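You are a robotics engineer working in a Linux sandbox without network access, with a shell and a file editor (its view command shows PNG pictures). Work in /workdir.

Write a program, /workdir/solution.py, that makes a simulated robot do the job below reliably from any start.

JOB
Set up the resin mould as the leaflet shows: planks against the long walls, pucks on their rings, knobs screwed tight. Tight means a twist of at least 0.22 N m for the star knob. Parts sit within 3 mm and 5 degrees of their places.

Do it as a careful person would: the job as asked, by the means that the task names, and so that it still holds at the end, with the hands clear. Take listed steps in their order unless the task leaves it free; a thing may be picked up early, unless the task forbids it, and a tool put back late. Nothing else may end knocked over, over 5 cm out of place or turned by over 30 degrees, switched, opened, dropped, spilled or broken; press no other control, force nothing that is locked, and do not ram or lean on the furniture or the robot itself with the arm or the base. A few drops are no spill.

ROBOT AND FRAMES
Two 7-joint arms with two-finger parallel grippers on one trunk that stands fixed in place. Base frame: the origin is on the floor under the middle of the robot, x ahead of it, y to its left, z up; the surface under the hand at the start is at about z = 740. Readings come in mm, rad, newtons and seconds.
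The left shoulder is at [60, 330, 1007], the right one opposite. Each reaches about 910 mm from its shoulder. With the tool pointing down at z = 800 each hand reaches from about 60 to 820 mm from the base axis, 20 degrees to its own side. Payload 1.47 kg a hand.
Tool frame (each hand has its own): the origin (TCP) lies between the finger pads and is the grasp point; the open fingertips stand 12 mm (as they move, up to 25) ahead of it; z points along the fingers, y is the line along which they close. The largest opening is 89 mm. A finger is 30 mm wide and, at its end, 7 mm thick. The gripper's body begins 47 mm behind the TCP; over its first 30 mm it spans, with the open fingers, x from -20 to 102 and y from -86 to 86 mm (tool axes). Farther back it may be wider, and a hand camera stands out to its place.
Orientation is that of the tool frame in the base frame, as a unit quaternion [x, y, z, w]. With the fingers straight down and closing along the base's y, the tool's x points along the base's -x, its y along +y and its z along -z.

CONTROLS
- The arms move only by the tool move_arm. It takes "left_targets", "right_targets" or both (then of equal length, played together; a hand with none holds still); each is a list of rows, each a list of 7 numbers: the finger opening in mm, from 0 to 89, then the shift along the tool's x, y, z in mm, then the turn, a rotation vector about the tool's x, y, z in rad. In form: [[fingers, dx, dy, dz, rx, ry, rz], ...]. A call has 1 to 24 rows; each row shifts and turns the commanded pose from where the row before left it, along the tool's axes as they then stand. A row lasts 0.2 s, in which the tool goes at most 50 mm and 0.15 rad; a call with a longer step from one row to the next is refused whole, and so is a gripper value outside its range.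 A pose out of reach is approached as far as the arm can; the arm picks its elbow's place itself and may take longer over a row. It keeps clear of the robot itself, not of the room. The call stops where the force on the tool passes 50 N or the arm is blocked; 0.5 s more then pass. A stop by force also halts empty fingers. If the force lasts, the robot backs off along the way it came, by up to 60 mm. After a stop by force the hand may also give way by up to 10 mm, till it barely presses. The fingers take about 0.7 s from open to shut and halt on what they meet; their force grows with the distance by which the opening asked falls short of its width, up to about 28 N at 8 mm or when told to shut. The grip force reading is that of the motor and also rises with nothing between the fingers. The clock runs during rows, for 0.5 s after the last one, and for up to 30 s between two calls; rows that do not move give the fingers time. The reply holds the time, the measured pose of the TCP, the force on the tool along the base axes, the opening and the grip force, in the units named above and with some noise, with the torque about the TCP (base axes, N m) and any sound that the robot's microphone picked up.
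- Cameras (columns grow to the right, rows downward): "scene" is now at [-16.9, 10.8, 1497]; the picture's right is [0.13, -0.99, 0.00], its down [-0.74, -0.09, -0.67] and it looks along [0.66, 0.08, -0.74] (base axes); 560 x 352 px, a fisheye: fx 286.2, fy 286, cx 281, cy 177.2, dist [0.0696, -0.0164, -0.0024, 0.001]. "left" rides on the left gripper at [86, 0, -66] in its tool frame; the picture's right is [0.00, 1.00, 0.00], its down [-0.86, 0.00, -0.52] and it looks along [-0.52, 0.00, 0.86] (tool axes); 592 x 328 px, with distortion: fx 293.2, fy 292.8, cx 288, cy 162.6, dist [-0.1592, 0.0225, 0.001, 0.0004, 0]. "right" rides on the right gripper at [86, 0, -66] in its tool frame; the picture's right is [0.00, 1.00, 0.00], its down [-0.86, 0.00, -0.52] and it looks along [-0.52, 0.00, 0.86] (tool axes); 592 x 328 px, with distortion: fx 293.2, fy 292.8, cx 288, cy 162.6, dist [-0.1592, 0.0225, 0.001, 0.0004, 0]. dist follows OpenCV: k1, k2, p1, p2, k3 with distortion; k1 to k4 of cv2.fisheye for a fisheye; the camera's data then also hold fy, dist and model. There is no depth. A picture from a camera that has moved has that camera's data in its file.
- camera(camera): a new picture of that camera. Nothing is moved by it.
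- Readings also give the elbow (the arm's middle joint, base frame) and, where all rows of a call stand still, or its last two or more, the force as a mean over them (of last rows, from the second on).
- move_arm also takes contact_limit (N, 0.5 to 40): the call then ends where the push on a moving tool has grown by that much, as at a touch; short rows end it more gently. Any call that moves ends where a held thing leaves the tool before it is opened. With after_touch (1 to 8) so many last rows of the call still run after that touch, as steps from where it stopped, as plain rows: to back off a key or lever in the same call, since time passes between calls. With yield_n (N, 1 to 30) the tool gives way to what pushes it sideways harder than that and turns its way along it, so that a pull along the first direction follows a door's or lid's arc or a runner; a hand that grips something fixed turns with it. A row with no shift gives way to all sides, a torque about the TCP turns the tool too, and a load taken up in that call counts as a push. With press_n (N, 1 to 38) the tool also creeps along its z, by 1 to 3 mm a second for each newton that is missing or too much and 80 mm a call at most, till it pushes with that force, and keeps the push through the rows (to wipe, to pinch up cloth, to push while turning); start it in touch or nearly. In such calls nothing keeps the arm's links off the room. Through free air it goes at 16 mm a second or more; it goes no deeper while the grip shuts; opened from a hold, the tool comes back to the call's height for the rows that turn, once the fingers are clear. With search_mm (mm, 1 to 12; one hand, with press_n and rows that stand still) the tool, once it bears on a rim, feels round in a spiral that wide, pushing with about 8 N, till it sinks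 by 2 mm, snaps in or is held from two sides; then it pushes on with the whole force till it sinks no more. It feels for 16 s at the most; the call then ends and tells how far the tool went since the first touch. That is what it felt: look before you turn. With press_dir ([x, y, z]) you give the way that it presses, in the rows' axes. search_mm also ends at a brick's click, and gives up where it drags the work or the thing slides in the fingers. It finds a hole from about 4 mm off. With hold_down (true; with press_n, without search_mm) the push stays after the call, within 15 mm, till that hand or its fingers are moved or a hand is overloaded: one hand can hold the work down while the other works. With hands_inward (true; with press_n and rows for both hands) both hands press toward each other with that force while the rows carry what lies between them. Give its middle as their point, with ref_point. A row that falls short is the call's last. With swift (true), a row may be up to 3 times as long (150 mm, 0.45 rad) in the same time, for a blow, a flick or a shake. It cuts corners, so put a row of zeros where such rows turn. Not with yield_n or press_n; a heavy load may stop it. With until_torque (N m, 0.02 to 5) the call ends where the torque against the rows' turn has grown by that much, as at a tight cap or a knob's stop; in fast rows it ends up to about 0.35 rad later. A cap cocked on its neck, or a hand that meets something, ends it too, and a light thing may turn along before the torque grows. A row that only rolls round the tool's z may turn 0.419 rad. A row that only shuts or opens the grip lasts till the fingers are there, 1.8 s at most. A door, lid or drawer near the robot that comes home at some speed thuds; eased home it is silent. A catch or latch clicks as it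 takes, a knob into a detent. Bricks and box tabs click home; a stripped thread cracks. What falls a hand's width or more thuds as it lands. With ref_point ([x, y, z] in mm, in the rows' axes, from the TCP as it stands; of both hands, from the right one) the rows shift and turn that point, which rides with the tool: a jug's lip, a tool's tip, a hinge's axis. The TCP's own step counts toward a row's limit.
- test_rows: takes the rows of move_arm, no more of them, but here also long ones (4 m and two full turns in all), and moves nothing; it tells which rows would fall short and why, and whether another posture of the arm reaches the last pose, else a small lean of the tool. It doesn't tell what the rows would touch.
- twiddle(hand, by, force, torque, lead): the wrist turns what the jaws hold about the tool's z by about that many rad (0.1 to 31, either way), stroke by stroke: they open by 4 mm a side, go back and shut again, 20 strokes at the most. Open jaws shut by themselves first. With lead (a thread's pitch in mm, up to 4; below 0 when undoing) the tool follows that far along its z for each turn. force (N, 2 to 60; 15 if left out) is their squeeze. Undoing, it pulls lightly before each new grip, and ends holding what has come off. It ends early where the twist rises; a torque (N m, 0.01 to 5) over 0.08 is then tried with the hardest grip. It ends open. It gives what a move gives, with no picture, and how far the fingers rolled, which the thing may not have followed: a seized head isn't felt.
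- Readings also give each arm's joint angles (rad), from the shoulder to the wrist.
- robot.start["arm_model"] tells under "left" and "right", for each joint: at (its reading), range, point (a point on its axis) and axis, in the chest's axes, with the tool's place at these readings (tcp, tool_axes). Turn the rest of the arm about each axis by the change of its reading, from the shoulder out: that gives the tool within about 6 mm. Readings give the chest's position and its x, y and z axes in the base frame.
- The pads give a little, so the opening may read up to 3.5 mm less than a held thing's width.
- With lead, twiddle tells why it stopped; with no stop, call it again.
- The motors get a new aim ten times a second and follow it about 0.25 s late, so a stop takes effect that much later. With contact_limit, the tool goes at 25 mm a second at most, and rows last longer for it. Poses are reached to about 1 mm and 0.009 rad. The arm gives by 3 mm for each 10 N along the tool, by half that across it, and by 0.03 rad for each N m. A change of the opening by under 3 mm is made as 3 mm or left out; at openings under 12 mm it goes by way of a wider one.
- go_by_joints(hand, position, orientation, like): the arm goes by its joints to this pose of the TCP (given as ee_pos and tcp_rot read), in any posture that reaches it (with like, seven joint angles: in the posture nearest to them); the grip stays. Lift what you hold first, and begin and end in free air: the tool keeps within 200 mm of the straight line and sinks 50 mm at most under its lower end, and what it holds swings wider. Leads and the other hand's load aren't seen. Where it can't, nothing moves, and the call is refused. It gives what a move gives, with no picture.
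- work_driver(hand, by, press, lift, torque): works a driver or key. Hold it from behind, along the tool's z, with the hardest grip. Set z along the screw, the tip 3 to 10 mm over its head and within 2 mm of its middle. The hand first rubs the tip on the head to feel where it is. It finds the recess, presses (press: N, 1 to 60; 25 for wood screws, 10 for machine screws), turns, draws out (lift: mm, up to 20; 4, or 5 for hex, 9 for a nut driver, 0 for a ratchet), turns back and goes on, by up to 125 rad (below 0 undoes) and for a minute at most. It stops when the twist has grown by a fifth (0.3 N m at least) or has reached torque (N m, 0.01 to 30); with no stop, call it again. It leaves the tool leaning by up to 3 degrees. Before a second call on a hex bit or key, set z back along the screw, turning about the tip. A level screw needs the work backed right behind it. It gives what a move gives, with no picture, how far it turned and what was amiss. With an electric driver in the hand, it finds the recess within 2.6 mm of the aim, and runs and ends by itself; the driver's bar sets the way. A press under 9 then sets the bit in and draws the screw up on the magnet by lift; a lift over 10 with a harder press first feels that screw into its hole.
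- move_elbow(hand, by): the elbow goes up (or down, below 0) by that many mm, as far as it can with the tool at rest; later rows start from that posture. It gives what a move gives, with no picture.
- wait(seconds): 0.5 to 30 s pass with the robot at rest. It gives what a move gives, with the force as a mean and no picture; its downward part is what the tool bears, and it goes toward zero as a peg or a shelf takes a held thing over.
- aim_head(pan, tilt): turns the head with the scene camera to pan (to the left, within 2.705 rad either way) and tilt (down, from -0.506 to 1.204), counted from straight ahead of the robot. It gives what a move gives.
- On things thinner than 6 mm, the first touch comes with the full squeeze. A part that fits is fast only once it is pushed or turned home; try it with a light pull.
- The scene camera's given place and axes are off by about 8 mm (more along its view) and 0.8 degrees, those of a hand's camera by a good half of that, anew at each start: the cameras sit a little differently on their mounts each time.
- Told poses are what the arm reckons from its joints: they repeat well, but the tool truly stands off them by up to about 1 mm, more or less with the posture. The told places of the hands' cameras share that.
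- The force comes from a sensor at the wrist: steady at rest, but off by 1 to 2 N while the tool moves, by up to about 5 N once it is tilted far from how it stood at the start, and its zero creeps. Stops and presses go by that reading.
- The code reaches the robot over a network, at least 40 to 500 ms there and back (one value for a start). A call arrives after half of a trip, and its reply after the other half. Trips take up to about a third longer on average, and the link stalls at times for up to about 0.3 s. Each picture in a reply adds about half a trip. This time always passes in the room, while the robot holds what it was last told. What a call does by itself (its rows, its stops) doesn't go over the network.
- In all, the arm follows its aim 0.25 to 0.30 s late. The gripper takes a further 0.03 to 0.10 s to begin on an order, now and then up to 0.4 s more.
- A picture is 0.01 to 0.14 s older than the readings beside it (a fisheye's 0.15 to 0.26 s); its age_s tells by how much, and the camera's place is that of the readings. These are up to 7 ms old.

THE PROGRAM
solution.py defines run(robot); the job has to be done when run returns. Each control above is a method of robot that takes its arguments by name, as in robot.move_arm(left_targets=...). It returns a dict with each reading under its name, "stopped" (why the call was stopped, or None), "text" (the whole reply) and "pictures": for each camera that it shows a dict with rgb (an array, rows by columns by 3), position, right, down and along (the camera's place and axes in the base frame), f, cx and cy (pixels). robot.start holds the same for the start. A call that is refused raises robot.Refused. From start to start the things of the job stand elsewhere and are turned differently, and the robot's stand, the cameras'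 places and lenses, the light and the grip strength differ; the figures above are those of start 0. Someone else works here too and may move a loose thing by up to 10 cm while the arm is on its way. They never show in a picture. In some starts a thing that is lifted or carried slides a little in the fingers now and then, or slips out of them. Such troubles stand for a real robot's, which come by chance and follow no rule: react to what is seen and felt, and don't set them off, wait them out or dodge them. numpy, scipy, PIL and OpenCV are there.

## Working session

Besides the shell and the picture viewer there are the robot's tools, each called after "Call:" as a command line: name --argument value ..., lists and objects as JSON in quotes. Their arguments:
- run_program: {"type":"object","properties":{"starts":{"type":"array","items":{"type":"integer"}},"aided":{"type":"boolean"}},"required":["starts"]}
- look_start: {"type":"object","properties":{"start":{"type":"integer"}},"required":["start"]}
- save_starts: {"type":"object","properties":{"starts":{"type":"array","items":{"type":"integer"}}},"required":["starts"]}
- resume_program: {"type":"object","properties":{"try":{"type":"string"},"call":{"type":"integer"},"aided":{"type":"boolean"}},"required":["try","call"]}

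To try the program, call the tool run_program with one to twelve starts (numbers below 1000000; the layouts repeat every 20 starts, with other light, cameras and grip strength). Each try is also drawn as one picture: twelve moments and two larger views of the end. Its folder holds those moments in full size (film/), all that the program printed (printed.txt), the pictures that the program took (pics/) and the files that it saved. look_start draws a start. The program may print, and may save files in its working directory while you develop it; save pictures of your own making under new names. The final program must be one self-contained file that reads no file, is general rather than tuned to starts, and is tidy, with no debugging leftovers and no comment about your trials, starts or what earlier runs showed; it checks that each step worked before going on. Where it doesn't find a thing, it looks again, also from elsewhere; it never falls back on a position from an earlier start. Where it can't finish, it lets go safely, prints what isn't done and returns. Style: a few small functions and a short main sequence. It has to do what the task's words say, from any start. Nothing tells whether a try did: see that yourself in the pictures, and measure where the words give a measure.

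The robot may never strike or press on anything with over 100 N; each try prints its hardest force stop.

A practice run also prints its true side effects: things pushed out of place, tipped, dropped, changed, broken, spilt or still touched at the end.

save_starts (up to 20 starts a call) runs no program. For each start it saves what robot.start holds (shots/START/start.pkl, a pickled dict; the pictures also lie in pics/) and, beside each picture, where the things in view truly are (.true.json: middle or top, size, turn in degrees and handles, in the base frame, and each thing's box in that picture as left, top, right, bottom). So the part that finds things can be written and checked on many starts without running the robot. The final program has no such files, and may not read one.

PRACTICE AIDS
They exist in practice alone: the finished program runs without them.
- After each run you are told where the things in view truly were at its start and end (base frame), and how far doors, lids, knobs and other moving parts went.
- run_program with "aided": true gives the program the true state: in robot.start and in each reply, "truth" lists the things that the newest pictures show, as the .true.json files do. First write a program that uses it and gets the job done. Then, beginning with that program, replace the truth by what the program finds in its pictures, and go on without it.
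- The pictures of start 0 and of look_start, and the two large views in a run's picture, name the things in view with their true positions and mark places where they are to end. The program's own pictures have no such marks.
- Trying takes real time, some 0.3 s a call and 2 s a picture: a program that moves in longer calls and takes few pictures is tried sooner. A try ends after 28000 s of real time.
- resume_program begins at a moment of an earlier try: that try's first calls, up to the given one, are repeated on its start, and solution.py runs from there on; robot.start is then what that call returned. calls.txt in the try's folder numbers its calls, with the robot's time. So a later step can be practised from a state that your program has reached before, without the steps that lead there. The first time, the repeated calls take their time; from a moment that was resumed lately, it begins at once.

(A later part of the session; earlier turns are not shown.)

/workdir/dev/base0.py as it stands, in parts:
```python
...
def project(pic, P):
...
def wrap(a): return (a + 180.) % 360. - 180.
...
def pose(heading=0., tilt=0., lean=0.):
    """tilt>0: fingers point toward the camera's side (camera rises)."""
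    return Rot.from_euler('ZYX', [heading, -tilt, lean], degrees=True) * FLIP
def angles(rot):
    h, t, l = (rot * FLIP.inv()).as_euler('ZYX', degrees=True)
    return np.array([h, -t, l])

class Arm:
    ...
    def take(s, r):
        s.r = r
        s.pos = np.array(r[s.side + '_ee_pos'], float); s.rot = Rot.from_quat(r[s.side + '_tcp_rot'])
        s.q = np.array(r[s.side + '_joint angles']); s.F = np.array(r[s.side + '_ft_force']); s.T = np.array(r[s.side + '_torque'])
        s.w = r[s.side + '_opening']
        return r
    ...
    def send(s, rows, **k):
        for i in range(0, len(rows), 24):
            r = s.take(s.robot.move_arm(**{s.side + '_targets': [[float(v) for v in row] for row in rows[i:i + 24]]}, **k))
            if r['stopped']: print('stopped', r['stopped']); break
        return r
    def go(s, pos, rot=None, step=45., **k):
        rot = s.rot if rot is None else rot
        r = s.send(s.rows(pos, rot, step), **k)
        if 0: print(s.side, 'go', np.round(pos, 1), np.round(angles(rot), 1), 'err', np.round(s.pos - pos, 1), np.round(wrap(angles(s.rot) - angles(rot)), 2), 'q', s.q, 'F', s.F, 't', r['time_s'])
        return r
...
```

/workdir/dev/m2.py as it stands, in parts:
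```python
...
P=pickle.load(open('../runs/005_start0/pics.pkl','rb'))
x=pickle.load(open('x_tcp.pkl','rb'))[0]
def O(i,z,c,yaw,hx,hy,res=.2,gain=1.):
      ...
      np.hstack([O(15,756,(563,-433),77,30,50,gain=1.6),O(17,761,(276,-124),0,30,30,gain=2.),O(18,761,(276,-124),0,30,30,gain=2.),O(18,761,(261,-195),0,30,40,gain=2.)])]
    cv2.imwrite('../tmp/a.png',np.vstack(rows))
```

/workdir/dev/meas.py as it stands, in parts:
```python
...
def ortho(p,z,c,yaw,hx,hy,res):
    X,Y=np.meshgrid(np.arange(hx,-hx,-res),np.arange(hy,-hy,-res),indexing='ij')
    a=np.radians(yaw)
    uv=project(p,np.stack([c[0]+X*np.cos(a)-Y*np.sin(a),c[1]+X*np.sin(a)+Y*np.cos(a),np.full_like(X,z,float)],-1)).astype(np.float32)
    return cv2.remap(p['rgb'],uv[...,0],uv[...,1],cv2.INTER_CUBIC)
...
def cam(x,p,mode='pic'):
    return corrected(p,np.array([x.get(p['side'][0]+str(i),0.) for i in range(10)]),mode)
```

Call:
run_program --starts '[0]' --aided true

```text
start 0: the program ran to its end; ended at 319 s after 92 calls; force stops 0; side effects: none; picture: runs/006_start0/film.png
truly, at the start (base frame, mm): long mould wall middle [492.0, 212.0, 761.0], turned -6.0 degrees; short mould wall middle [484.0, -341.0, 761.0], turned -5.0 degrees; clamp bar middle [459.0, -202.0, 747.0], turned -6.0 degrees; long mould wall middle [458.0, 262.0, 761.0], turned 6.0 degrees; short mould wall middle [418.0, -451.0, 761.0], turned -101.0 degrees; clamp bar middle [452.0, -270.0, 747.0], turned -2.0 degrees; pale oak plank middle [606.0, 335.0, 750.0], turned 0.0 degrees; dark oak plank middle [440.0, 456.0, 750.0], turned -174.0 degrees; bow tie middle [563.0, -433.0, 748.0], turned 77.0 degrees; pressure puck middle [303.0, 200.0, 748.0], turned -90.0 degrees; pressure puck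 middle [295.0, 117.0, 748.0], turned 100.0 degrees; pressure puck middle [303.0, 64.0, 748.0], turned -99.0 degrees; pressure puck middle [296.0, 2.0, 748.0], turned -95.0 degrees; star knob middle [295.0, -64.0, 750.0], turned -96.0 degrees; star knob middle [276.0, -124.0, 750.0], turned -176.0 degrees; star knob middle [261.0, -195.0, 750.0], turned -56.0 degrees
truly, at the end (base frame, mm): long mould wall middle [492.0, 212.0, 761.0], turned -6.0 degrees; short mould wall middle [484.0, -341.0, 761.0], turned -5.0 degrees; clamp bar middle [459.0, -202.0, 747.0], turned -6.0 degrees; long mould wall middle [458.0, 262.0, 761.0], turned 6.0 degrees; short mould wall middle [418.0, -451.0, 761.0], turned -101.0 degrees; clamp bar middle [452.0, -270.0, 747.0], turned -2.0 degrees; pale oak plank middle [606.0, 335.0, 750.0], turned 0.0 degrees; dark oak plank middle [440.0, 456.0, 750.0], turned -174.0 degrees; bow tie middle [563.0, -433.0, 748.0], turned 77.0 degrees; pressure puck middle [303.0, 200.0, 748.0], turned -90.0 degrees; pressure puck middle [295.0, 117.0, 748.0], turned 100.0 degrees; pressure puck middle [303.0, 64.0, 748.0], turned -99.0 degrees; pressure puck middle [296.0, 2.0, 748.0], turned -95.0 degrees; star knob middle [295.0, -64.0, 750.0], turned -96.0 degrees; star knob middle [398.0, -51.0, 819.0], turned 173.0 degrees; star knob middle [261.0, -195.0, 750.0], turned -56.0 degrees
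anded pose now lies on the row's line, as far along as the tool got
knob touch [379.5 -50.2 844.9] [ 0.1 -0.1  0.6]
, 0.5, 7.4]
right_mean force: [-0.19, -0.45, 7.82]
right_torque: [-0.07, 0.06, 0.02]
right_opening: 31.9
right_gripper_force: 28.3
right_joint angles: [0.478, 0.047, 0.248, 2.377, -0.01, 0.712, 0.742]
right_elbow: [111.1, -289.1, 1296.9]
right joints allow a turn about the tool's z of: [2.269, -3.665]
the right tool went since the first touch: [-0.5, 4.2, -0.5]
chest position: [-0.2, 0.0, 1007.0]
chest axes: [[1.0, 0.0, 0.0003], [0.0, 1.0, 0.0], [-0.0003, 0.0, 1.0]]
head pan, tilt: [0.126, 0.84]
[379.1 -46.1 844.4] [-6.2  0.5  7.4]
['time_s: 208.5', 'right_ee_pos: [379.2, -47.4, 841.9]', 'right_tcp_rot: [-0.575, 0.818, 0.001, 0.0]', 'right_ft_force: [0.1, -0.3, -0.2]', 'right_mean force: [0.21, 0.27, -0.39]', 'right_torque: [0.02, -0.01, 0.01]', 'right_opening: 48.1', 'right_gripper_force: 0.0', 'right_joint angles: [0.463, 0.054, 0.262, 2.377, -0.019, 0.712, 2.653]', 'right_elbow: [112.7, -288.0, 1297.0]', 'fingers rolled: 17.628', 'strokes: 7']
dict_keys(['stopped', 'text', 'time_s', 'left_ee_pos', 'left_tcp_rot', 'left_ft_force', 'left_mean force', 'left_torque', 'left_opening', 'left_gripper_force', 'left_joint angles', 'left_elbow', 'right_ee_pos', 'right_tcp_rot', 'right_ft_force', 'right_mean force', 'right_torque', 'right_opening', 'right_gripper_force', 'right_joint angles', 'right_elbow', 'chest position', 'chest axes', 'head pan, tilt', 'fingers rolled', 'strokes', 'truth', 'pictures'])
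['time_s: 270.5', 'right_ee_pos: [380.3, -47.5, 837.8]', 'right_tcp_rot: [-0.571, 0.821, 0.003, -0.001]', 'right_ft_force: [0.4, -0.1, -0.1]', 'right_mean force: [0.27, -0.1, 0.03]', 'right_torque: [-0.01, 0.04, 0.0]', 'right_opening: 48.1', 'right_gripper_force: 0.0', 'right_joint angles: [0.469, 0.065, 0.251, 2.377, -0.017, 0.702, 2.658]', 'right_elbow: [116.0, -287.0, 1296.1]', 'fingers rolled: 15.708', 'strokes: 6']

['time_s: 306.1', 'right_ee_pos: [380.7, -47.9, 837.5]', 'right_tcp_rot: [0.897, 0.441, -0.002, -0.003]', 'right_ft_force: [0.2, -0.1, -0.2]', 'right_mean force: [-0.08, 0.09, -0.15]', 'right_torque: [-0.01, 0.0, 0.0]', 'right_opening: 48.1', 'right_gripper_force: 0.1', 'right_joint angles: [0.351, 0.068, 0.368, 2.375, -0.028, 0.703, -0.175]', 'right_elbow: [118.0, -289.2, 1295.9]', 'fingers rolled: 4.049', 'strokes: 4', 'stopped: the twist at the wrist rose to the torque asked for']

push [-110.27  -20.34  769.  ] [-3.9  0.9  1. ]
```

```bash
cd /workdir; d=$(ls -d runs/* | tail -1); echo $d; head -48 $d/printed.txt | cut -c1-300
```

```text
runs/006_start0
go [ 0.3   0.4   0.6   0.23  0.34 -0.23]
 wait [-0.1   0.2   0.2   0.    0.34 -0.23]
 wait [-0.1   0.2   0.2   0.    0.34 -0.23]
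 zero [-0.1   0.2   0.2   0.    0.34 -0.23]
 fix [ 1.2   0.3   0.    0.   -0.34  0.34]
 fix [-0.8  -0.1   0.1  -0.   -0.23 -0.34]
 fix [ 0.3  -0.2  -0.7  -0.    0.23  0.34]
 fix [ 0.2   0.1   0.3   0.    0.34 -0.23]
go [-0.5   0.3  -0.2   0.02 -0.12  0.4 ]
 wait [-0.6   0.2  -0.3  -0.23 -0.12  0.4 ]
 wait [-0.6   0.1  -0.3  -0.23 -0.12  0.4 ]
 zero [-0.6   0.1  -0.3  -0.23 -0.12  0.4 ]
 fix [-0.2   0.   -0.6   0.34  0.    0.  ]
 fix [ 0.1   0.4   0.7  -0.14  0.01 -0.16]
 fix [ 0.1  -1.1  -0.6  -0.14  0.    0.  ]
 fix [ 0.    0.4  -0.6  -0.14  0.    0.  ]
go [ 1.1   0.2   0.5   0.16 -0.08  0.44]
 wait [ 0.6   0.7   0.5   0.13 -0.08  0.56]
 wait [ 0.6   0.7   0.4   0.13 -0.08  0.56]
 zero [ 0.7   0.7   0.4   0.13 -0.08  0.56]
 fix [-0.7   0.1   0.4  -0.12  0.04  0.02]
 fix [ 0.5   0.2  -0.6  -0.12  0.04  0.02]
 fix [-0.8   0.    0.6  -0.12  0.04  0.02]
 fix [ 0.2  -0.2  -0.7   0.57  0.03 -0.57]
 step [-0.1  0.1  0.1]
 step [-0.1  0.1  0.1]
 step [ 0.1 -0.8  0.2]
 step [ 0.1 -0.6  0.2]
 step [ 0.1 -0.7  0.2]
 step [ 0.1 -0.7  0.2]
 step [ 0.1 -0.7  0.2]
 step [0.  0.3 0.2]
stopped stopped in row 11 (right hand): the force on the tool changed by as much as was asked; the commanded pose now lies on the row's line, as far along as the tool got
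stud [379.3 -49.8 845.1]
1 31.9 27.8
F [ 0.1  0.3 -0.5]
stopped stopped in row 9 (right hand): the force on the tool changed by as much as was asked; the commanded pose now lies on the row's line, as far along as the tool got
knob touch [379.5 -50.2 844.9] [ 0.1 -0.1  0.6]
, 0.5, 7.4]
right_mean force: [-0.19, -0.45, 7.82]
right_torque: [-0.07, 0.06, 0.02]
right_opening: 31.9
right_gripper_force: 28.3
right_joint angles: [0.478, 0.047, 0.248, 2.377, -0.01, 0.712, 0.742]
right_elbow: [111.1, -289.1, 1296.9]
right joints allow a turn about the tool's z of: [2.269, -3.665]
the right tool went since the first touch: [-0.5, 4.2, -0.5]
chest position: [-0.2, 0.0, 1007.0]
```

```bash
cd /workdir/dev; cat > m3.py <<'E'
from meas import *
P=pickle.load(open('../runs/006_start0/pics.pkl','rb'))
x=pickle.load(open('x_tcp.pkl','rb'))[0]
def plane(p,axis,off,res=.6):
    pos,R,w=p['other']; q=cam(x,p,'tcp')
    Z,A=np.meshgrid(np.arange(-170,40,res),np.arange(-110,130,res),indexing='ij')
    L=np.stack([A,0*A+off,Z],-1) if axis==0 else np.stack([0*A+off,A,Z],-1)
    uv=project(q,L@R.T+pos).astype(np.float32)
    im=cv2.remap(p['rgb'],uv[...,0],uv[...,1],cv2.INTER_CUBIC)[...,::-1]
    im=(255*(im/255.)**.6).astype(np.uint8).copy()
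    for v in range(-100,130,20):
        u=int((v+110)/res); cv2.line(im,(u,0),(u,400),(0,200,200),1) if v==0 else cv2.line(im,(u,340),(u,350),(0,0,255)); cv2.putText(im,str(v),(u-10,338),0,.3,(0,0,255))
    for v in range(-160,40,20):
        u=int((v+170)/res); cv2.line(im,(0,u),(400 if v==0 else 8,u),(0,200,200)); cv2.putText(im,str(v),(8,u+3),0,.35,(0,0,255))
    return im
top=np.hstack([plane(P[0],0,0),plane(P[2],0,0),cv2.resize(P[7]['rgb'][60:328,130:436,::-1],(400,350))])
bot=np.hstack([plane(P[i],1,15) for i in(3,4,5)])
cv2.imwrite('../tmp/a.png',cv2.resize(np.vstack([top,bot]),None,fx=1.3,fy=1.3,interpolation=cv2.INTER_CUBIC))
E
python3 m3.py
```

```text
(no output)
```

View /workdir/tmp/a.png

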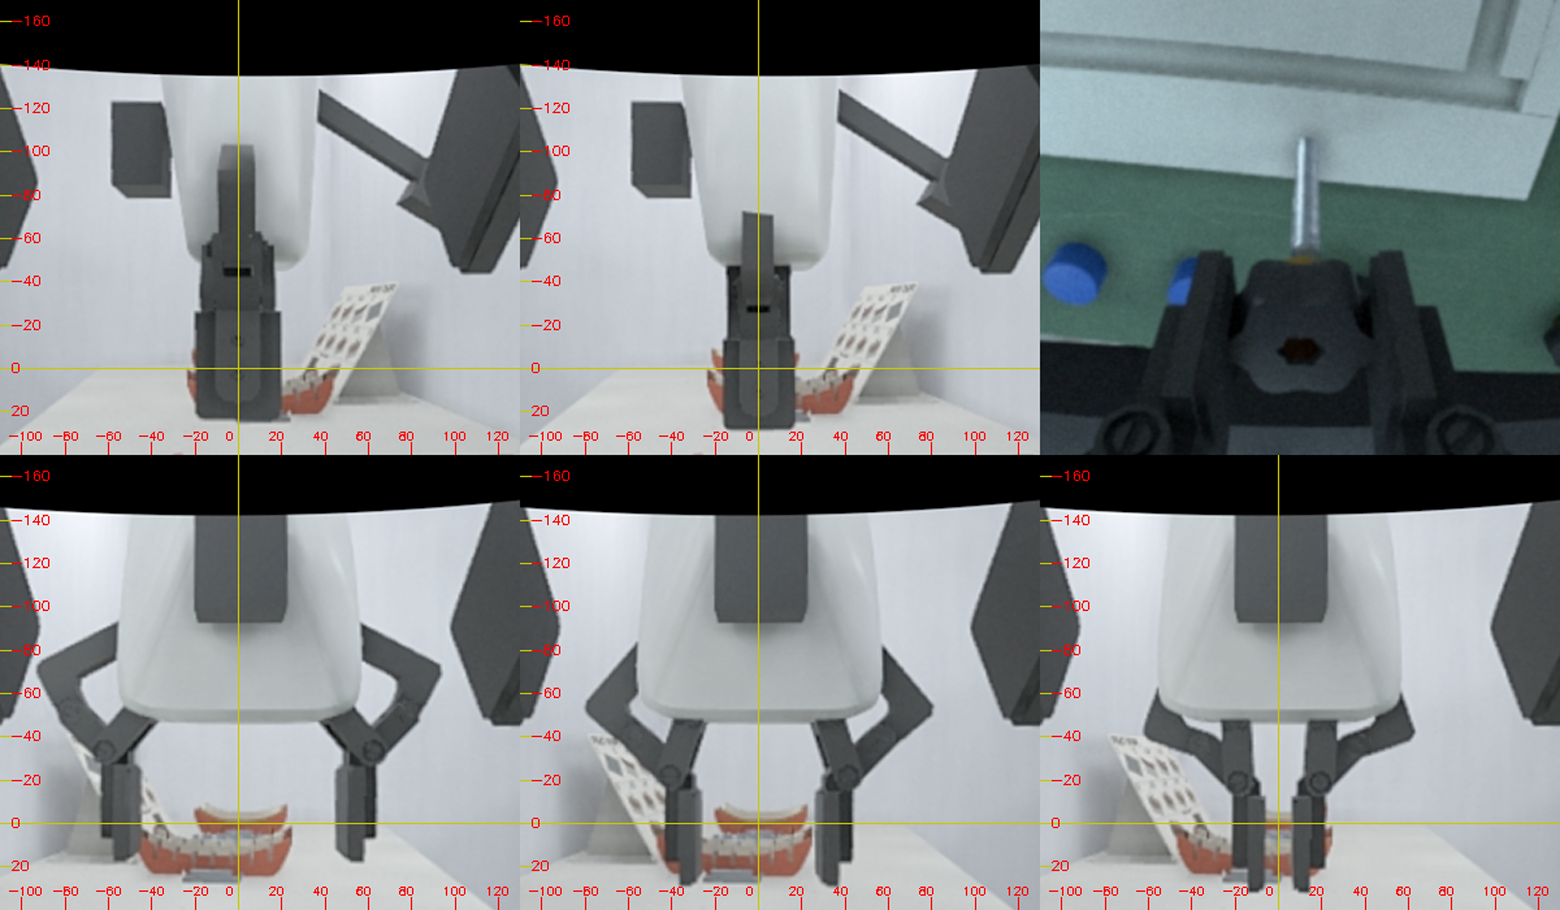

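```bash
cd /workdir; cat dev/base0.py > solution.py; cat >> solution.py <<'E'

def run(robot):
    np.set_printoptions(suppress=True, precision=2, linewidth=200)
    L, R = Arm(robot, 'left'), Arm(robot, 'right')
    R.go([520, -100, 900], pose(0)); R.take(robot.wait(seconds=1))
    p0, a0, q0 = R.pos, angles(R.rot), R.q
    def show(tag): print(tag, R.pos - p0, wrap(angles(R.rot) - a0), ((R.q - q0) * 1000).round().astype(int))
    for i in range(16):
        R.send([[R.grip, 0, .3 if i < 8 else -.3, 0, 0, 0, 0]]); show('y')
    for i in range(12):
        R.send([[R.grip, 0, 0, 0, 0, 0, .002 if i < 6 else -.002]]); show('rz')
    for i in range(3):
        rows = []; prev = np.zeros(3)
        for k in range(12):
            a = 2.5 * (1 - (k + 1) / 12); cur = a * np.array([np.cos(k * 1.57), np.sin(k * 1.57), 0]); rows.append([R.grip, *(cur - prev), 0, 0, 0]); prev = cur
        R.send(rows); show('dither')
    for i in range(4):
        R.send([[R.grip, 0, 0, -10, 0, 0, 0]]); show('up')
        R.send([[R.grip, 0, 0, 2, 0, 0, 0]] * 5); show('down')
E

```

```text
(no output)
```

Call:
run_program --starts '[0]' --aided true

```text
start 0: the program ran to its end; ended at 63 s after 41 calls; force stops 0; side effects: none; picture: runs/007_start0/film.png
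truly, at the start (base frame, mm): long mould wall middle [492.0, 212.0, 761.0], turned -6.0 degrees; short mould wall middle [484.0, -341.0, 761.0], turned -5.0 degrees; clamp bar middle [459.0, -202.0, 747.0], turned -6.0 degrees; long mould wall middle [458.0, 262.0, 761.0], turned 6.0 degrees; short mould wall middle [418.0, -451.0, 761.0], turned -101.0 degrees; clamp bar middle [452.0, -270.0, 747.0], turned -2.0 degrees; pale oak plank middle [606.0, 335.0, 750.0], turned 0.0 degrees; dark oak plank middle [440.0, 456.0, 750.0], turned -174.0 degrees; bow tie middle [563.0, -433.0, 748.0], turned 77.0 degrees; pressure puck middle [303.0, 200.0, 748.0], turned -90.0 degrees; pressure puck middle [295.0, 117.0, 748.0], turned 100.0 degrees; pressure puck middle [303.0, 64.0, 748.0], turned -99.0 degrees; pressure puck middle [296.0, 2.0, 748.0], turned -95.0 degrees; star knob middle [295.0, -64.0, 750.0], turned -96.0 degrees; star knob middle [276.0, -124.0, 750.0], turned -176.0 degrees; star knob middle [261.0, -195.0, 750.0], turned -56.0 degrees
truly, at the end (base frame, mm): long mould wall middle [492.0, 212.0, 761.0], turned -6.0 degrees; short mould wall middle [484.0, -341.0, 761.0], turned -5.0 degrees; clamp bar middle [459.0, -202.0, 747.0], turned -6.0 degrees; long mould wall middle [458.0, 262.0, 761.0], turned 6.0 degrees; short mould wall middle [418.0, -451.0, 761.0], turned -101.0 degrees; clamp bar middle [452.0, -270.0, 747.0], turned -2.0 degrees; pale oak plank middle [606.0, 335.0, 750.0], turned 0.0 degrees; dark oak plank middle [440.0, 456.0, 750.0], turned -174.0 degrees; bow tie middle [563.0, -433.0, 748.0], turned 77.0 degrees; pressure puck middle [303.0, 200.0, 748.0], turned -90.0 degrees; pressure puck middle [295.0, 117.0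, 748.0], turned 100.0 degrees; pressure puck middle [303.0, 64.0, 748.0], turned -99.0 degrees; pressure puck middle [296.0, 2.0, 748.0], turned -95.0 degrees; star knob middle [295.0, -64.0, 750.0], turned -96.0 degrees; star knob middle [276.0, -124.0, 750.0], turned -176.0 degrees; star knob middle [261.0, -195.0, 750.0], turned -56.0 degrees
y [0.  0.  0.1] [0. 0. 0.] [0 0 0 2 0 0 0]
y [0. 0. 0.] [0. 0. 0.] [0 0 0 2 0 0 0]
y [ 0.3 -1.2 -0.3] [0. 0. 0.] [-2  0  0  2  1 -2 -2]
y [ 0.3 -1.  -0.3] [0. 0. 0.] [-2  0  0  2  1 -2 -2]
y [ 0.3 -1.  -0.3] [0. 0. 0.] [-2  0  0  2  1 -2 -2]
y [ 0.5 -2.1 -0.2] [0. 0. 0.] [-2 -2  0  4  1 -2 -5]
y [ 0.4 -2.  -0.2] [0. 0. 0.] [-2 -2  0  4  1 -2 -5]
y [ 0.4 -2.  -0.2] [0. 0. 0.] [-2 -2  0  4  1 -2 -5]
y [ 0.4 -2.  -0.2] [0. 0. 0.] [-2 -2  0  4  1 -2 -5]
y [ 0.4 -2.  -0.2] [0. 0. 0.] [-2 -2  0  4  1 -2 -5]
y [-0.1 -1.1 -0.3] [0. 0. 0.] [-2  0  0  2  1 -2 -2]
y [ 0.  -1.1 -0.3] [0. 0. 0.] [-2  0  0  2  1 -2 -2]
y [-0.1 -1.1 -0.3] [0. 0. 0.] [-2  0  0  2  1 -2 -2]
y [ 0.  -1.1 -0.3] [0. 0. 0.] [-2  0  0  2  1 -2 -2]
y [ 0.   0.2 -0.1] [0. 0. 0.] [ 0  0  2  2  0 -2  0]
y [ 0.   0.  -0.1] [0. 0. 0.] [ 0  0  2  2  0 -2  0]
rz [ 0.   0.1 -0.1] [0. 0. 0.] [ 0  0  2  2  0 -2  0]
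rz [ 0.   0.1 -0.1] [0. 0. 0.] [ 0  0  2  2  0 -2  0]
rz [ 0.   0.1 -0.1] [0. 0. 0.] [ 0  0  2  2  0 -2  0]
rz [ 0.   0.1 -0.1] [-0.46  0.    0.  ] [ 0  0  0  2  1 -2  9]
rz [ 0.   0.  -0.2] [-0.46  0.    0.  ] [ 0  0  0  2  1 -2  9]
rz [ 0.   0.  -0.2] [-0.46  0.    0.  ] [ 0  0  0  2  1 -2  9]
rz [ 0.   0.  -0.2] [-0.46  0.    0.  ] [ 0  0  0  2  1 -2  9]
rz [ 0.   0.  -0.2] [-0.46  0.    0.  ] [ 0  0  0  2  1 -2  9]
rz [ 0.   0.  -0.2] [-0.46  0.    0.  ] [ 0  0  0  2  1 -2  9]
rz [ 0.   0.  -0.2] [0. 0. 0.] [ 0  0  2  2  0 -2  0]
rz [ 0.   0.  -0.2] [0. 0. 0.] [ 0  0  2  2  0 -2  0]
rz [ 0.   0.  -0.2] [0. 0. 0.] [ 0  0  2  2  0 -2  0]
dither [ 0.1 -0.8 -0.1] [0. 0. 0.] [-2  0  2  2  0  0 -2]
dither [ 0.  -0.8 -0.2] [0. 0. 0.] [-2  0  4  2  0 -2 -2]
dither [ 0.2 -0.5  0.1] [0. 0. 0.] [-4  0  4  0  0  0  0]
up [ 0.  -0.2  9.7] [0. 0. 0.] [ -4 -14   5 -10  -2  24   0]
down [-0.1 -0.6 -0.7] [-0.   -0.11 -0.  ] [-6  0  5  4  0 -2  0]
up [ 0.  -0.7 10. ] [0. 0. 0.] [ -6 -14   5 -10  -2  24   0]
down [-0.4 -0.8 -0.8] [-0.   -0.11 -0.  ] [-6  0  7  4  0 -2  0]
up [ 0.3 -0.9 10.3] [0. 0. 0.] [ -7 -14   7 -12  -2  26   0]
down [-0.4 -0.2 -0.4] [-0.   -0.11 -0.  ] [-7  0  9  4 -2 -2  2]
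up [ 0.  -0.7  9.9] [0. 0. 0.] [ -7 -12   9 -12  -2  24   0]
down [-0.3 -0.5 -0.1] [-0.   -0.11 -0.  ] [-9  0  9  2 -2  0  0]
```

```bash
cd /workdir; d=$(ls -d runs/* | tail -1); echo $d; head -22 $d/printed.txt | cut -c1-300
```

```text
runs/007_start0
y [0.  0.  0.1] [0. 0. 0.] [0 0 0 2 0 0 0]
y [0. 0. 0.] [0. 0. 0.] [0 0 0 2 0 0 0]
y [ 0.3 -1.2 -0.3] [0. 0. 0.] [-2  0  0  2  1 -2 -2]
y [ 0.3 -1.  -0.3] [0. 0. 0.] [-2  0  0  2  1 -2 -2]
y [ 0.3 -1.  -0.3] [0. 0. 0.] [-2  0  0  2  1 -2 -2]
y [ 0.5 -2.1 -0.2] [0. 0. 0.] [-2 -2  0  4  1 -2 -5]
y [ 0.4 -2.  -0.2] [0. 0. 0.] [-2 -2  0  4  1 -2 -5]
y [ 0.4 -2.  -0.2] [0. 0. 0.] [-2 -2  0  4  1 -2 -5]
y [ 0.4 -2.  -0.2] [0. 0. 0.] [-2 -2  0  4  1 -2 -5]
y [ 0.4 -2.  -0.2] [0. 0. 0.] [-2 -2  0  4  1 -2 -5]
y [-0.1 -1.1 -0.3] [0. 0. 0.] [-2  0  0  2  1 -2 -2]
y [ 0.  -1.1 -0.3] [0. 0. 0.] [-2  0  0  2  1 -2 -2]
y [-0.1 -1.1 -0.3] [0. 0. 0.] [-2  0  0  2  1 -2 -2]
y [ 0.  -1.1 -0.3] [0. 0. 0.] [-2  0  0  2  1 -2 -2]
y [ 0.   0.2 -0.1] [0. 0. 0.] [ 0  0  2  2  0 -2  0]
y [ 0.   0.  -0.1] [0. 0. 0.] [ 0  0  2  2  0 -2  0]
rz [ 0.   0.1 -0.1] [0. 0. 0.] [ 0  0  2  2  0 -2  0]
rz [ 0.   0.1 -0.1] [0. 0. 0.] [ 0  0  2  2  0 -2  0]
rz [ 0.   0.1 -0.1] [0. 0. 0.] [ 0  0  2  2  0 -2  0]
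rz [ 0.   0.1 -0.1] [-0.46  0.    0.  ] [ 0  0  0  2  1 -2  9]
rz [ 0.   0.  -0.2] [-0.46  0.    0.  ] [ 0  0  0  2  1 -2  9]
rz [ 0.   0.  -0.2] [-0.46  0.    0.  ] [ 0  0  0  2  1 -2  9]
```

```bash
cd /workdir/dev; cat > m4.py <<'E'
from meas import *
import json
stats={}
for s in range(20):
    d=pickle.load(open(f'/workdir/shots/{s}/start.pkl','rb'))
    for c in ['scene','left','right']:
        p=d['pictures'][c]; im=cv2.GaussianBlur(p['rgb'],(0,0),.8).astype(float)+4
        g=(im[...,1]>1.2*im[...,0])&(im[...,1]>1.03*im[...,2])
        tab=np.median(im[g],0); stats.setdefault('tab',[]).append([np.log(tab[0]/tab[1]),np.log(tab[2]/tab[1]),tab[1]/100]); stats.setdefault('n',[]).append([g.mean()]*3)
        def feat(v):
            l=np.log(v/tab); return [l[0]-l[1],l[2]-l[1],l.mean()]
        for v in im[g][::400]: stats.setdefault('table',[]).append(feat(v))
        if c=='scene':
            continue
        for t in json.load(open(f'/workdir/shots/{s}/pics/000_{c}.true.json'))['things']:
            l,tp,r,b=t['box']
            if l<3 or r>588 or tp<3 or b>225: continue
            sub=im[tp:b,l:r].reshape(-1,3); F=np.array([feat(v) for v in sub[::3]]); 
            dist=np.hypot(F[:,0],F[:,1]) if 'knob' not in t['name'] else -F[:,2]
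            if 'bar' in t['name']: dist=F[:,2]
            sel=F[dist>np.percentile(dist,85 if 'wall' in t['name'] or 'bar' in t['name'] else 65)]
            stats.setdefault(t['name'],[]).append(np.median(sel,0))
for k,v in stats.items():
    v=np.array(v); print(k.ljust(17),len(v),np.percentile(v[:,0],[3,25,50,75,97]),np.percentile(v[:,1],[3,25,50,75,97]),np.percentile(v[:,2],[3,25,50,75,97]))
ims=[]
for s in range(20):
    d=pickle.load(open(f'/workdir/shots/{s}/start.pkl','rb'))
    for t in json.load(open(f'/workdir/shots/{s}/pics/000_left.true.json'))['things']:
        l,tp,r,b=t['box']
        if 'plank' in t['name'] and tp>3 and b<300 and r<589: ims.append(ortho(d['pictures']['left'],760,t['centre'],t['yaw']+90,36,135,.7)[...,::-1])
ims=ims[:16]; print(len(ims)); ims+=[ims[0]*0]*(16-len(ims))
cv2.imwrite('../tmp/a.png',np.vstack([np.hstack(ims[k:k+4]) for k in range(0,16,4)]))
E
python3 m4.py
```

```text
Traceback (most recent call last):
  File "/workdir/dev/m4.py", line 16, in <module>
    l,tp,r,b=t['box']
             ~^^^^^^^
KeyError: 'box'
```

View /workdir/tmp/a.png

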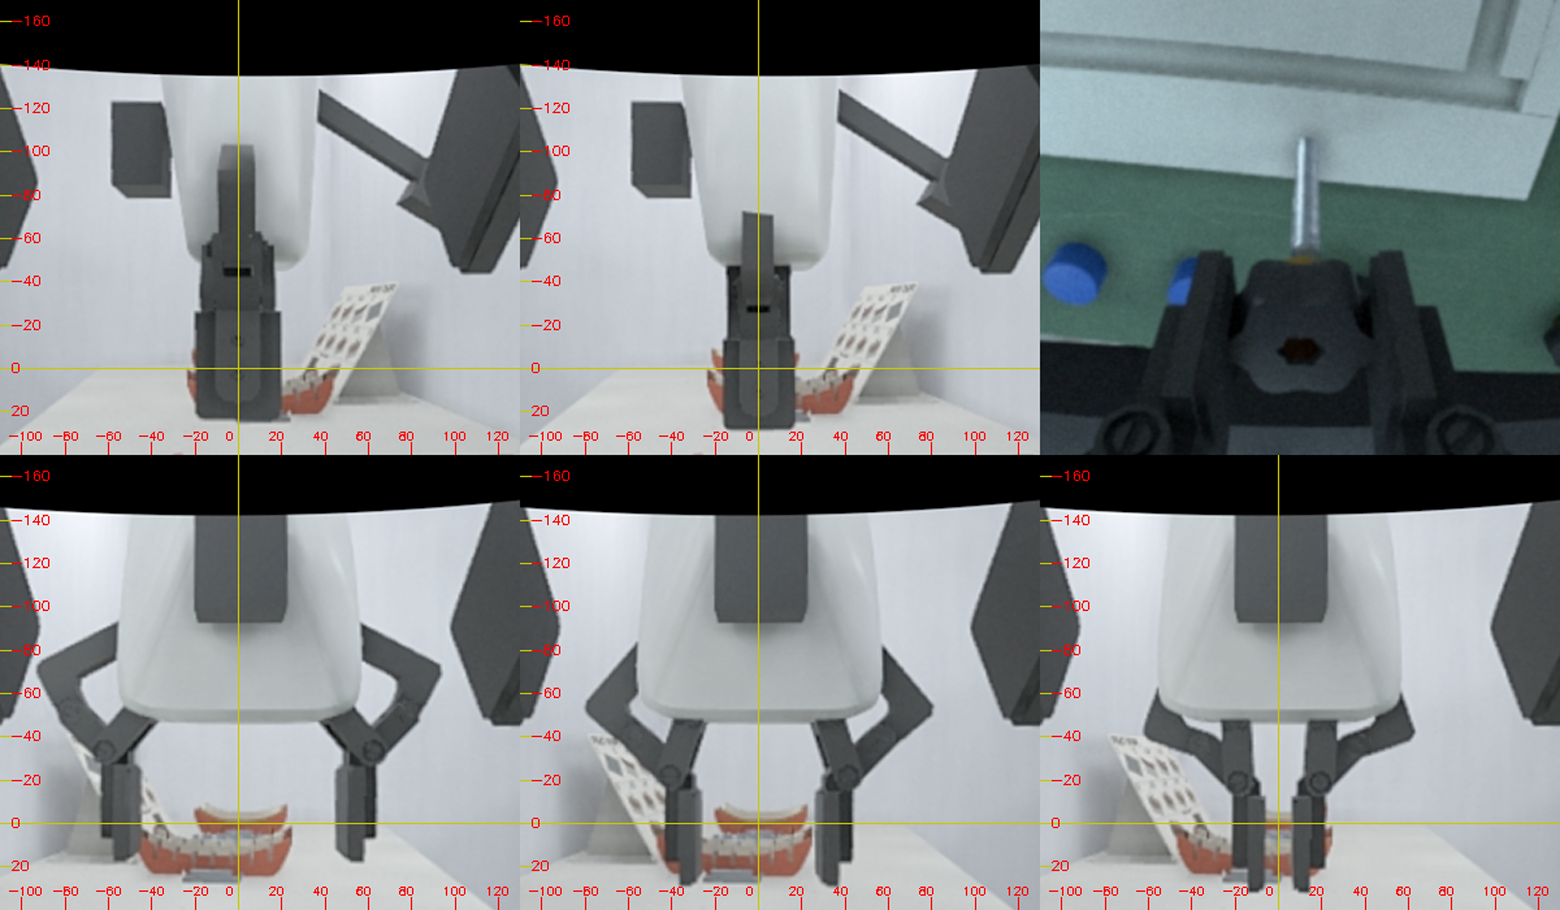

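```bash
cd /workdir/dev; sed -i "s/t\['box'\]/t.get('box',[0,0,999,999])/" m4.py; python3 m4.py
```

```text
tab               60 [-0.35 -0.28 -0.26 -0.24 -0.2 ] [-0.17 -0.14 -0.12 -0.1  -0.04] [0.98 1.07 1.16 1.27 1.6 ]
n                 60 [0.08 0.14 0.33 0.4  0.46] [0.08 0.14 0.33 0.4  0.46] [0.08 0.14 0.33 0.4  0.46]
table             8203 [-0.04 -0.01  0.    0.01  0.06] [-0.03 -0.01  0.    0.01  0.05] [-0.39 -0.11 -0.    0.08  0.23]
long mould wall   9 [1.33 1.4  1.45 1.47 1.5 ] [0.   0.02 0.02 0.03 0.1 ] [-0.91 -0.88 -0.87 -0.85 -0.41]
short mould wall  13 [1.06 1.29 1.37 1.38 1.41] [0.03 0.04 0.05 0.06 0.09] [-0.75 -0.69 -0.66 -0.57 -0.28]
clamp bar         13 [0.21 0.22 0.23 0.24 0.25] [0.14 0.15 0.16 0.17 0.18] [0.59 0.7  0.8  0.84 0.92]
bow tie           13 [0.75 0.8  0.82 0.85 0.88] [-0.03 -0.01 -0.    0.01  0.03] [-0.4  -0.21 -0.16 -0.12 -0.06]
pressure puck     93 [-0.32 -0.3  -0.28 -0.26 -0.18] [0.64 0.68 0.7  0.71 0.73] [-0.24  0.01  0.05  0.08  0.15]
star knob         50 [0.07 0.1  0.15 0.18 0.2 ] [0.09 0.11 0.15 0.16 0.17] [-0.87 -0.78 -0.7  -0.63 -0.54]
pale oak plank    5 [0.37 0.37 0.38 1.12 1.3 ] [-0.08 -0.06 -0.06  0.03  0.03] [-0.69 -0.44  0.48  0.48  0.52]
dark oak plank    1 [0.49 0.49 0.49 0.49 0.49] [-0.04 -0.04 -0.04 -0.04 -0.04] [-0.05 -0.05 -0.05 -0.05 -0.05]
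16
```

View /workdir/tmp/a.png

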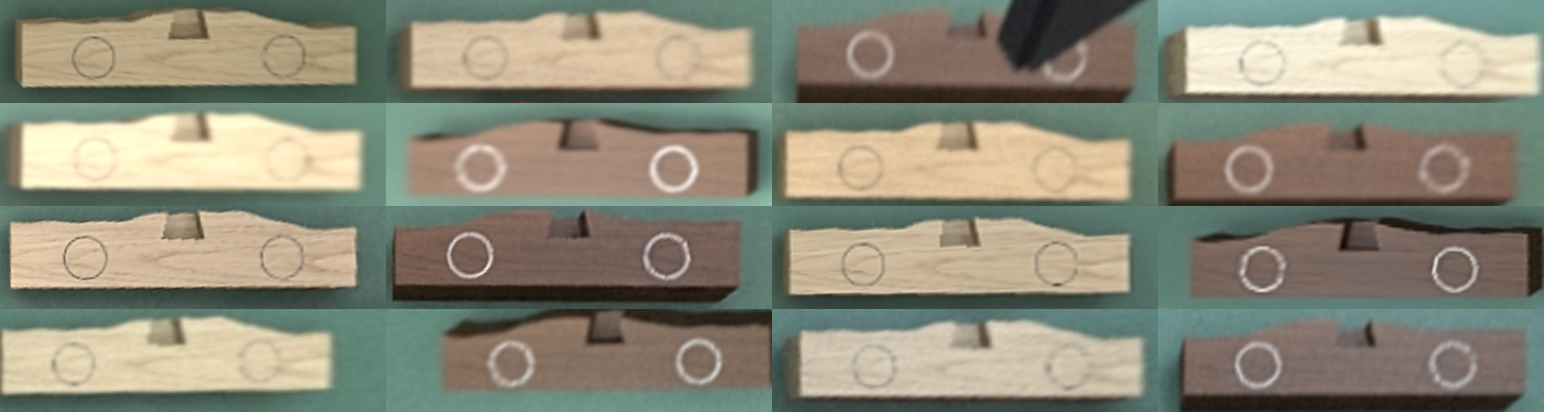

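```bash
cd /workdir/dev; cat > p1_geometry.py <<'E'
"""Sets up the resin mould: walls, planks, bow tie, pucks, clamp bars and star knobs, in the leaflet's order.

Lengths are in mm and angles in degrees. A pose is a 4x4 matrix. A part's frame lies in the middle of its
underside, x along its length. The hand's frame is the tool's, turned so that z points up to the wrist.
"""
from dataclasses import dataclass, field
from itertools import product

import cv2
import numpy as np
from numpy.linalg import inv, norm
from scipy.spatial.transform import Rotation

TABLE = 740.0


class Trouble(Exception):
    """An attempt at a step failed."""


# ---------------------------------------------------------------- poses and boxes

def frame(x=0.0, y=0.0, z=0.0, yaw=0.0, pitch=0.0, roll=0.0):
    pose = np.eye(4)
    pose[:3, :3] = Rotation.from_euler("ZYX", [yaw, pitch, roll], degrees=True).as_matrix()
    pose[:3, 3] = x, y, z
    return pose


def numbers(pose):
    """The arguments of frame() that give this pose."""
    return np.r_[pose[:3, 3], Rotation.from_matrix(pose[:3, :3]).as_euler("ZYX", degrees=True)]


def apply(pose, points):
    return np.asarray(points, float) @ pose[:3, :3].T + pose[:3, 3]


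def wrap(angle):
    return (angle + 180.0) % 360.0 - 180.0


def unit(vectors):
    return vectors / (norm(vectors, axis=-1, keepdims=True) + 1e-12)


def box(x0, x1, y0, y1, z0, z1):
    """A box, as the matrix that maps the cube from -1 to 1 onto it."""
    middle = frame((x0 + x1) / 2, (y0 + y1) / 2, (z0 + z1) / 2)
    return middle @ np.diag([abs(x1 - x0) / 2, abs(y1 - y0) / 2, abs(z1 - z0) / 2, 1])


def gap(some, others):
    """The least distance between two sets of boxes, below 0 where they overlap."""
    a, b = np.broadcast_arrays(np.array(some)[:, None], np.array(others)[None])
    sides = np.concatenate([a[..., :3, :3], b[..., :3, :3]], -1).swapaxes(-1, -2)
    crossed = np.cross(sides[..., :3, None, :], sides[..., None, 3:, :]).reshape(*a.shape[:2], 9, 3)
    axes = unit(np.concatenate([sides, crossed + 1e-6], -2))
    apart = np.abs(axes @ (a - b)[..., :3, 3:]).sum(-1) - np.abs(axes @ sides.swapaxes(-1, -2)).sum(-1)
    return apart.max(-1).min()


def hidden(points, eye, boxes):
    """Which of the points a box hides from the eye."""
    result = np.zeros(len(points), bool)
    for to_cube in map(inv, boxes):
        start = apply(to_cube, eye)
        step = apply(to_cube, points) - start + 1e-9
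        low, high = (-1 - start) / step, (1 - start) / step
        enter, leave = np.minimum(low, high).max(1), np.maximum(low, high).min(1)
        result |= (enter < leave) & (enter < 0.995) & (leave > 0)
    return result


def tip_reach(opening):
    """How far the fingertips stand ahead of the grasp point."""
    return np.sqrt(55.0 ** 2 - (opening / 2 - 9) ** 2) - 30


def hand_boxes(opening):
    """Pads, finger backs, knuckles and links, then the gripper's body and its camera."""
    pad, tip = opening / 2, -tip_reach(opening)
    finger = [(15, 0, 7, 0, 38), (12, 7, 13.5, 10, 38), (15, 0, 18, 38, 55), (9, 18, 52, 54, 95)]
    boxes = [box(-x, x, side * (pad + y0), side * (pad + y1), tip + z0, tip + z1)
             for x, y0, y1, z0, z1 in finger for side in (1, -1)]
    return np.array(boxes + [box(-22, 32, -56, 56, 47, 80), box(-56, 40, -56, 56, 78, 250),
                             box(70, 104, -18, 18, 58, 110)])


# ---------------------------------------------------------------- the parts

def rectangle(length, width):
    return np.array([(1, -1), (1, 1), (-1, 1), (-1, -1)]) * (length / 2, width / 2)


def circle(radius, x=0.0, y=0.0, lobes=0.0):
    angle = np.linspace(0, 2 * np.pi, 48, endpoint=False)
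    return (radius + lobes * np.cos(6 * angle))[:, None] * np.c_[np.cos(angle), np.sin(angle)] + (x, y)


def plank_outline(right, left):
    """The straight edge, and the live edge with its widths at even steps to the right and left of the pocket."""
    stations = np.linspace(119.3, 10.5, len(right))
    return np.vstack([[(119.3, -26)], np.c_[stations, right], [(14.7, 7.3), (-14.7, 7.3)],
                      np.c_[-stations[::-1], left], [(-119.3, -26)]])


@dataclass(eq=False)
class Kind:
    name: str
    outline: np.ndarray         # of the top face, anticlockwise
    height: float
    colour: tuple               # ranges of redness, blueness and brightness against the table's green
    turns: tuple = (0, 180)     # the turns that leave it unchanged
    foot: float = 0.0           # the height at which its sides visibly end, None if they don't show
    holes: list = field(default_factory=list)
    rings: list = field(default_factory=list)

    @property
    def half(self):
        return self.outline.max(0)


RED = (0.62, 3.0), (-0.4, 0.4), (-3.0, 0.4)
SLOT = np.array([(132.5, 6), (132.5, 2), (119.5, 2), (119.5, 6)])
RINGS = [circle(15, x, -6) for x in (68, -68)]
BASE = Kind("base", rectangle(240, 320), 18, ((0.1, 0.36), (0.0, 0.25), (0.35, 3.0)))
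LONG_WALL = Kind("long wall", np.vstack([[(144, -6), (144, 6)], SLOT, SLOT[::-1] * (-1, 1), [(-144, 6), (-144, -6)]]),
                 42, RED, turns=(0,))
SHORT_WALL = Kind("short wall", rectangle(147, 12), 42, RED)
PALE_PLANK = Kind("pale plank", plank_outline([15, 14.3, 13.6, 15.6, 18.6, 21, 25.8, 26.2, 25.6, 26],
                                              [25.4, 24.6, 20.7, 19.2, 19.1, 18.3, 18.5, 19.3, 18.7, 19]),
                  20, ((0.22, 0.62), (-0.3, 0.07), (0.22, 3.0)), turns=(0,), foot=None, rings=RINGS)
DARK_PLANK = Kind("dark plank", plank_outline([18.6, 19.8, 19.1, 19, 19.1, 18.6, 19.8, 21.7, 24.1, 26],
                                              [25.5, 26.4, 26, 24.5, 21.5, 17.2, 15, 13.7, 13.3, 15]),
                  20, ((0.33, 0.85), (-0.3, 0.2), (-1.6, 0.22)), turns=(0,), rings=RINGS)
BOW_TIE = Kind("bow tie", np.array([(36, -14), (36, 14), (0, 6), (-36, 14), (-36, -14), (0, -6)]), 16,
               ((0.55, 1.25), (-0.3, 0.2), (-1.6, 0.3)))
PUCK = Kind("puck", circle(14), 17, ((-1.5, 0.1), (0.4, 3.0), (-1.5, 1.0)), turns=range(0, 360, 15))
BAR = Kind("clamp bar", rectangle(244, 28), 14, ((0.11, 0.36), (0.06, 0.32), (0.05, 3.0)), foot=None,
           holes=[circle(4.8, x) for x in (105, -105)])
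KNOB = Kind("star knob", circle(16.3, lobes=1.3), 21, ((0.04, 0.4), (0.0, 0.35), (-3.0, -0.3)),
            turns=range(0, 360, 60), foot=8.0, holes=[circle(4.4)])
KINDS = LONG_WALL, SHORT_WALL, PALE_PLANK, DARK_PLANK, BAR, BOW_TIE, PUCK, KNOB
STUDS = [(x, y) for x in (105, -105) for y in (68, -68)]
STUD_TOP = 81.0


@dataclass(eq=False)
class Part:
    kind: Kind
    pose: np.ndarray

    def boxes(self):
        x, y = self.kind.half
        boxes = [box(-x, x, -y, y, 0, self.kind.height)]
        if self.kind is BASE:
            boxes += [box(x - 4, x + 4, y - 4, y + 4, 0, STUD_TOP) for x, y in STUDS]
        return list(self.pose @ np.array(boxes))


def boxes_of(parts):
    return [b for part in parts for b in part.boxes()]
E
cat > p3_hand.py <<'E'


# ---------------------------------------------------------------- the arms

FLIP = np.diag([1.0, -1.0, -1.0, 1.0])


class Hand:
    """One arm with its gripper and camera."""

    def __init__(self, robot, side):
        self.robot, self.side, self.sign = robot, side, 1 if side == "left" else -1
        self.shoulder = np.add(robot.start["chest position"], robot.start["arm_model"][side]["point"][0])
        self.read(robot.start)
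        self.grip = 89.0
        self.given_mount = inv(self.pose) @ camera_pose(robot.start["pictures"][side])
        self.mount = self.given_mount

    def read(self, reply):
        tool = frame(*reply[self.side + "_ee_pos"])
        tool[:3, :3] = Rotation.from_quat(reply[self.side + "_tcp_rot"]).as_matrix()
        self.pose = tool @ FLIP
        self.joints = np.array(reply[self.side + "_joint angles"])
        self.opening = reply[self.side + "_opening"]
        self.force = np.array(reply[self.side + "_ft_force"])
        self.torque = np.array(reply[self.side + "_torque"])
        return reply["stopped"]

    def bearing(self, pose):
        x, y = pose[:2, 3] - self.shoulder[:2]
        return np.degrees(np.arctan2(y, x))

    def twist(self, pose):
        """The turn of the last joint: 0 with the camera pointing away from the shoulder."""
        return wrap(np.degrees(np.arctan2(pose[1, 0], pose[0, 0])) - self.bearing(pose))

    def slack(self, pose):
        """How far a pose lies within the arm's stretch and the wrist's ranges, below 0 if it is out of reach."""
        up = pose[:3, 2]
        wrist = pose[:3, 3] + 247 * up - self.shoulder
        wrist -= 76 * unit(wrist - up * (wrist @ up))
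        span, out = norm(wrist), unit(wrist * (1, 1, 0))
        spread = np.arccos(np.clip((351 ** 2 + span ** 2 - 298 ** 2) / (2 * 351 * span), -1, 1))
        bend = np.degrees(np.arctan2(up[2], -up @ out) + np.arcsin(wrist[2] / span) - spread) - 12.7
        return min(643 - span, span - 200, 2 * (bend - 12), 2 * (162 - abs(self.twist(pose))))

    def follow(self, poses, grips=None, **options):
        """Passes through the poses, one a row, and tells why it stopped early."""
        rows = []
        for before, after, grip in zip([self.pose] + poses, poses, grips or [self.grip] * len(poses)):
            step = FLIP @ inv(before) @ after @ FLIP
            rows.append(np.r_[grip, step[:3, 3], Rotation.from_matrix(step[:3, :3]).as_rotvec()].tolist())
        for first in range(0, len(rows), 24):
            stopped = self.read(self.robot.move_arm(**{self.side + "_targets": rows[first:first + 24]}, **options))
            if stopped:
                return stopped
        return None

    def move(self, pose, step=40.0, turn=7.5, **options):
        """Goes straight to a pose, turning the way round that the last joint allows."""
        start, last = numbers(self.pose), np.degrees(self.joints[6]) * self.sign
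        change = numbers(pose) - start
        change[3] = (self.twist(pose) - last - wrap(self.twist(self.pose) - last)
                     + self.bearing(pose) - self.bearing(self.pose))
        count = int(max(norm(change[:3]) / step, norm(change[3:]) / turn)) + 1
        return self.follow([frame(*start + change * (i + 1) / count) for i in range(count)], **options)

    def shift(self, x=0.0, y=0.0, z=0.0, **options):
        return self.move(frame(x, y, z) @ self.pose, **options)

    def set_fingers(self, opening):
        self.grip = float(opening)
        self.follow([self.pose])

    def look(self):
        self.read(self.robot.wait(seconds=0.5))
        data = self.robot.camera(camera=self.side)["pictures"][self.side]
        pose = self.pose.copy()
        pose[:3, :3] = (camera_pose(data) @ inv(self.given_mount))[:3, :3]
        return Picture(data, pose @ self.mount, pose, self.opening)
E
cat > /tmp/pic_stub.py <<'E'

def camera_pose(data):
    pose = frame(*data["position"])
    pose[:3, :3] = Rotation.from_matrix(np.c_[data["right"], data["down"], data["along"]]).as_matrix()
    return pose
def Picture(*a): return a
E
cat p1_geometry.py /tmp/pic_stub.py p3_hand.py > ../solution.py; cat >> ../solution.py <<'E'

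def run(robot):
    import pickle
    np.set_printoptions(suppress=True, precision=2, linewidth=200)
    H = [Hand(robot, s) for s in ('left', 'right')]
    out = {}
    for h in H:
        h.move(frame(340, 520 * h.sign, 1000, 35 * h.sign)); print(h.joints, h.slack(h.pose))
    r = robot.aim_head(pan=0, tilt=0.93); print(r['pictures'].keys())
    robot.wait(seconds=0.5)
    d = robot.camera(camera='scene'); out['scene'] = (d['pictures']['scene'], camera_pose(d['pictures']['scene']))
    T = d['truth']; T = T['things'] if isinstance(T, dict) else T
    out['truth'] = T
    lw = min([t['centre'] for t in T if t['name'].startswith('long')], key=lambda c: c[1])
    B = np.array([np.mean([t['centre'][0] for t in T if 'puck' in t['name']]) + 190, lw[1] - 195, 758])
    def view(h, target, yaw, dist):
        P = frame(0, 0, 0, yaw); P[:3, 3] = np.array(target) - apply(P, h.mount[:3, 3] + dist * h.mount[:3, 2])
        while h.slack(P) < 10 and norm(P[:2, 3] - h.shoulder[:2]) > 500: P[:2, 3] -= 10 * unit(P[:2, 3] - h.shoulder[:2])
        h.move(P); print(h.side, numbers(P), h.slack(P), numbers(h.pose) - numbers(P), h.joints)
        return h.look()
    for h in H:
        b = h.bearing(frame(*B))
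        out[h.side] = [view(h, B, b + a, 270) for a in (-135, -45, 45, 135)]
        out[h.side + 'parts'] = []
        for name in (('long', 'pale', 'dark', 'pressure') if h.sign > 0 else ('short', 'bow', 'clamp', 'star')):
            t = [t for t in T if t['name'].startswith(name)]
            if t:
                yaw = wrap(2 * t[0]['yaw'] + (180 if name == 'bow' else 0)) / 2
                p = view(h, t[0]['centre'], yaw, 270); out[h.side + 'parts'].append((name, p))
        h.move(frame(340, 520 * h.sign, 1000, 35 * h.sign))
    pickle.dump(out, open('pics.pkl', 'wb'))
E
```

```text
(no output)
```

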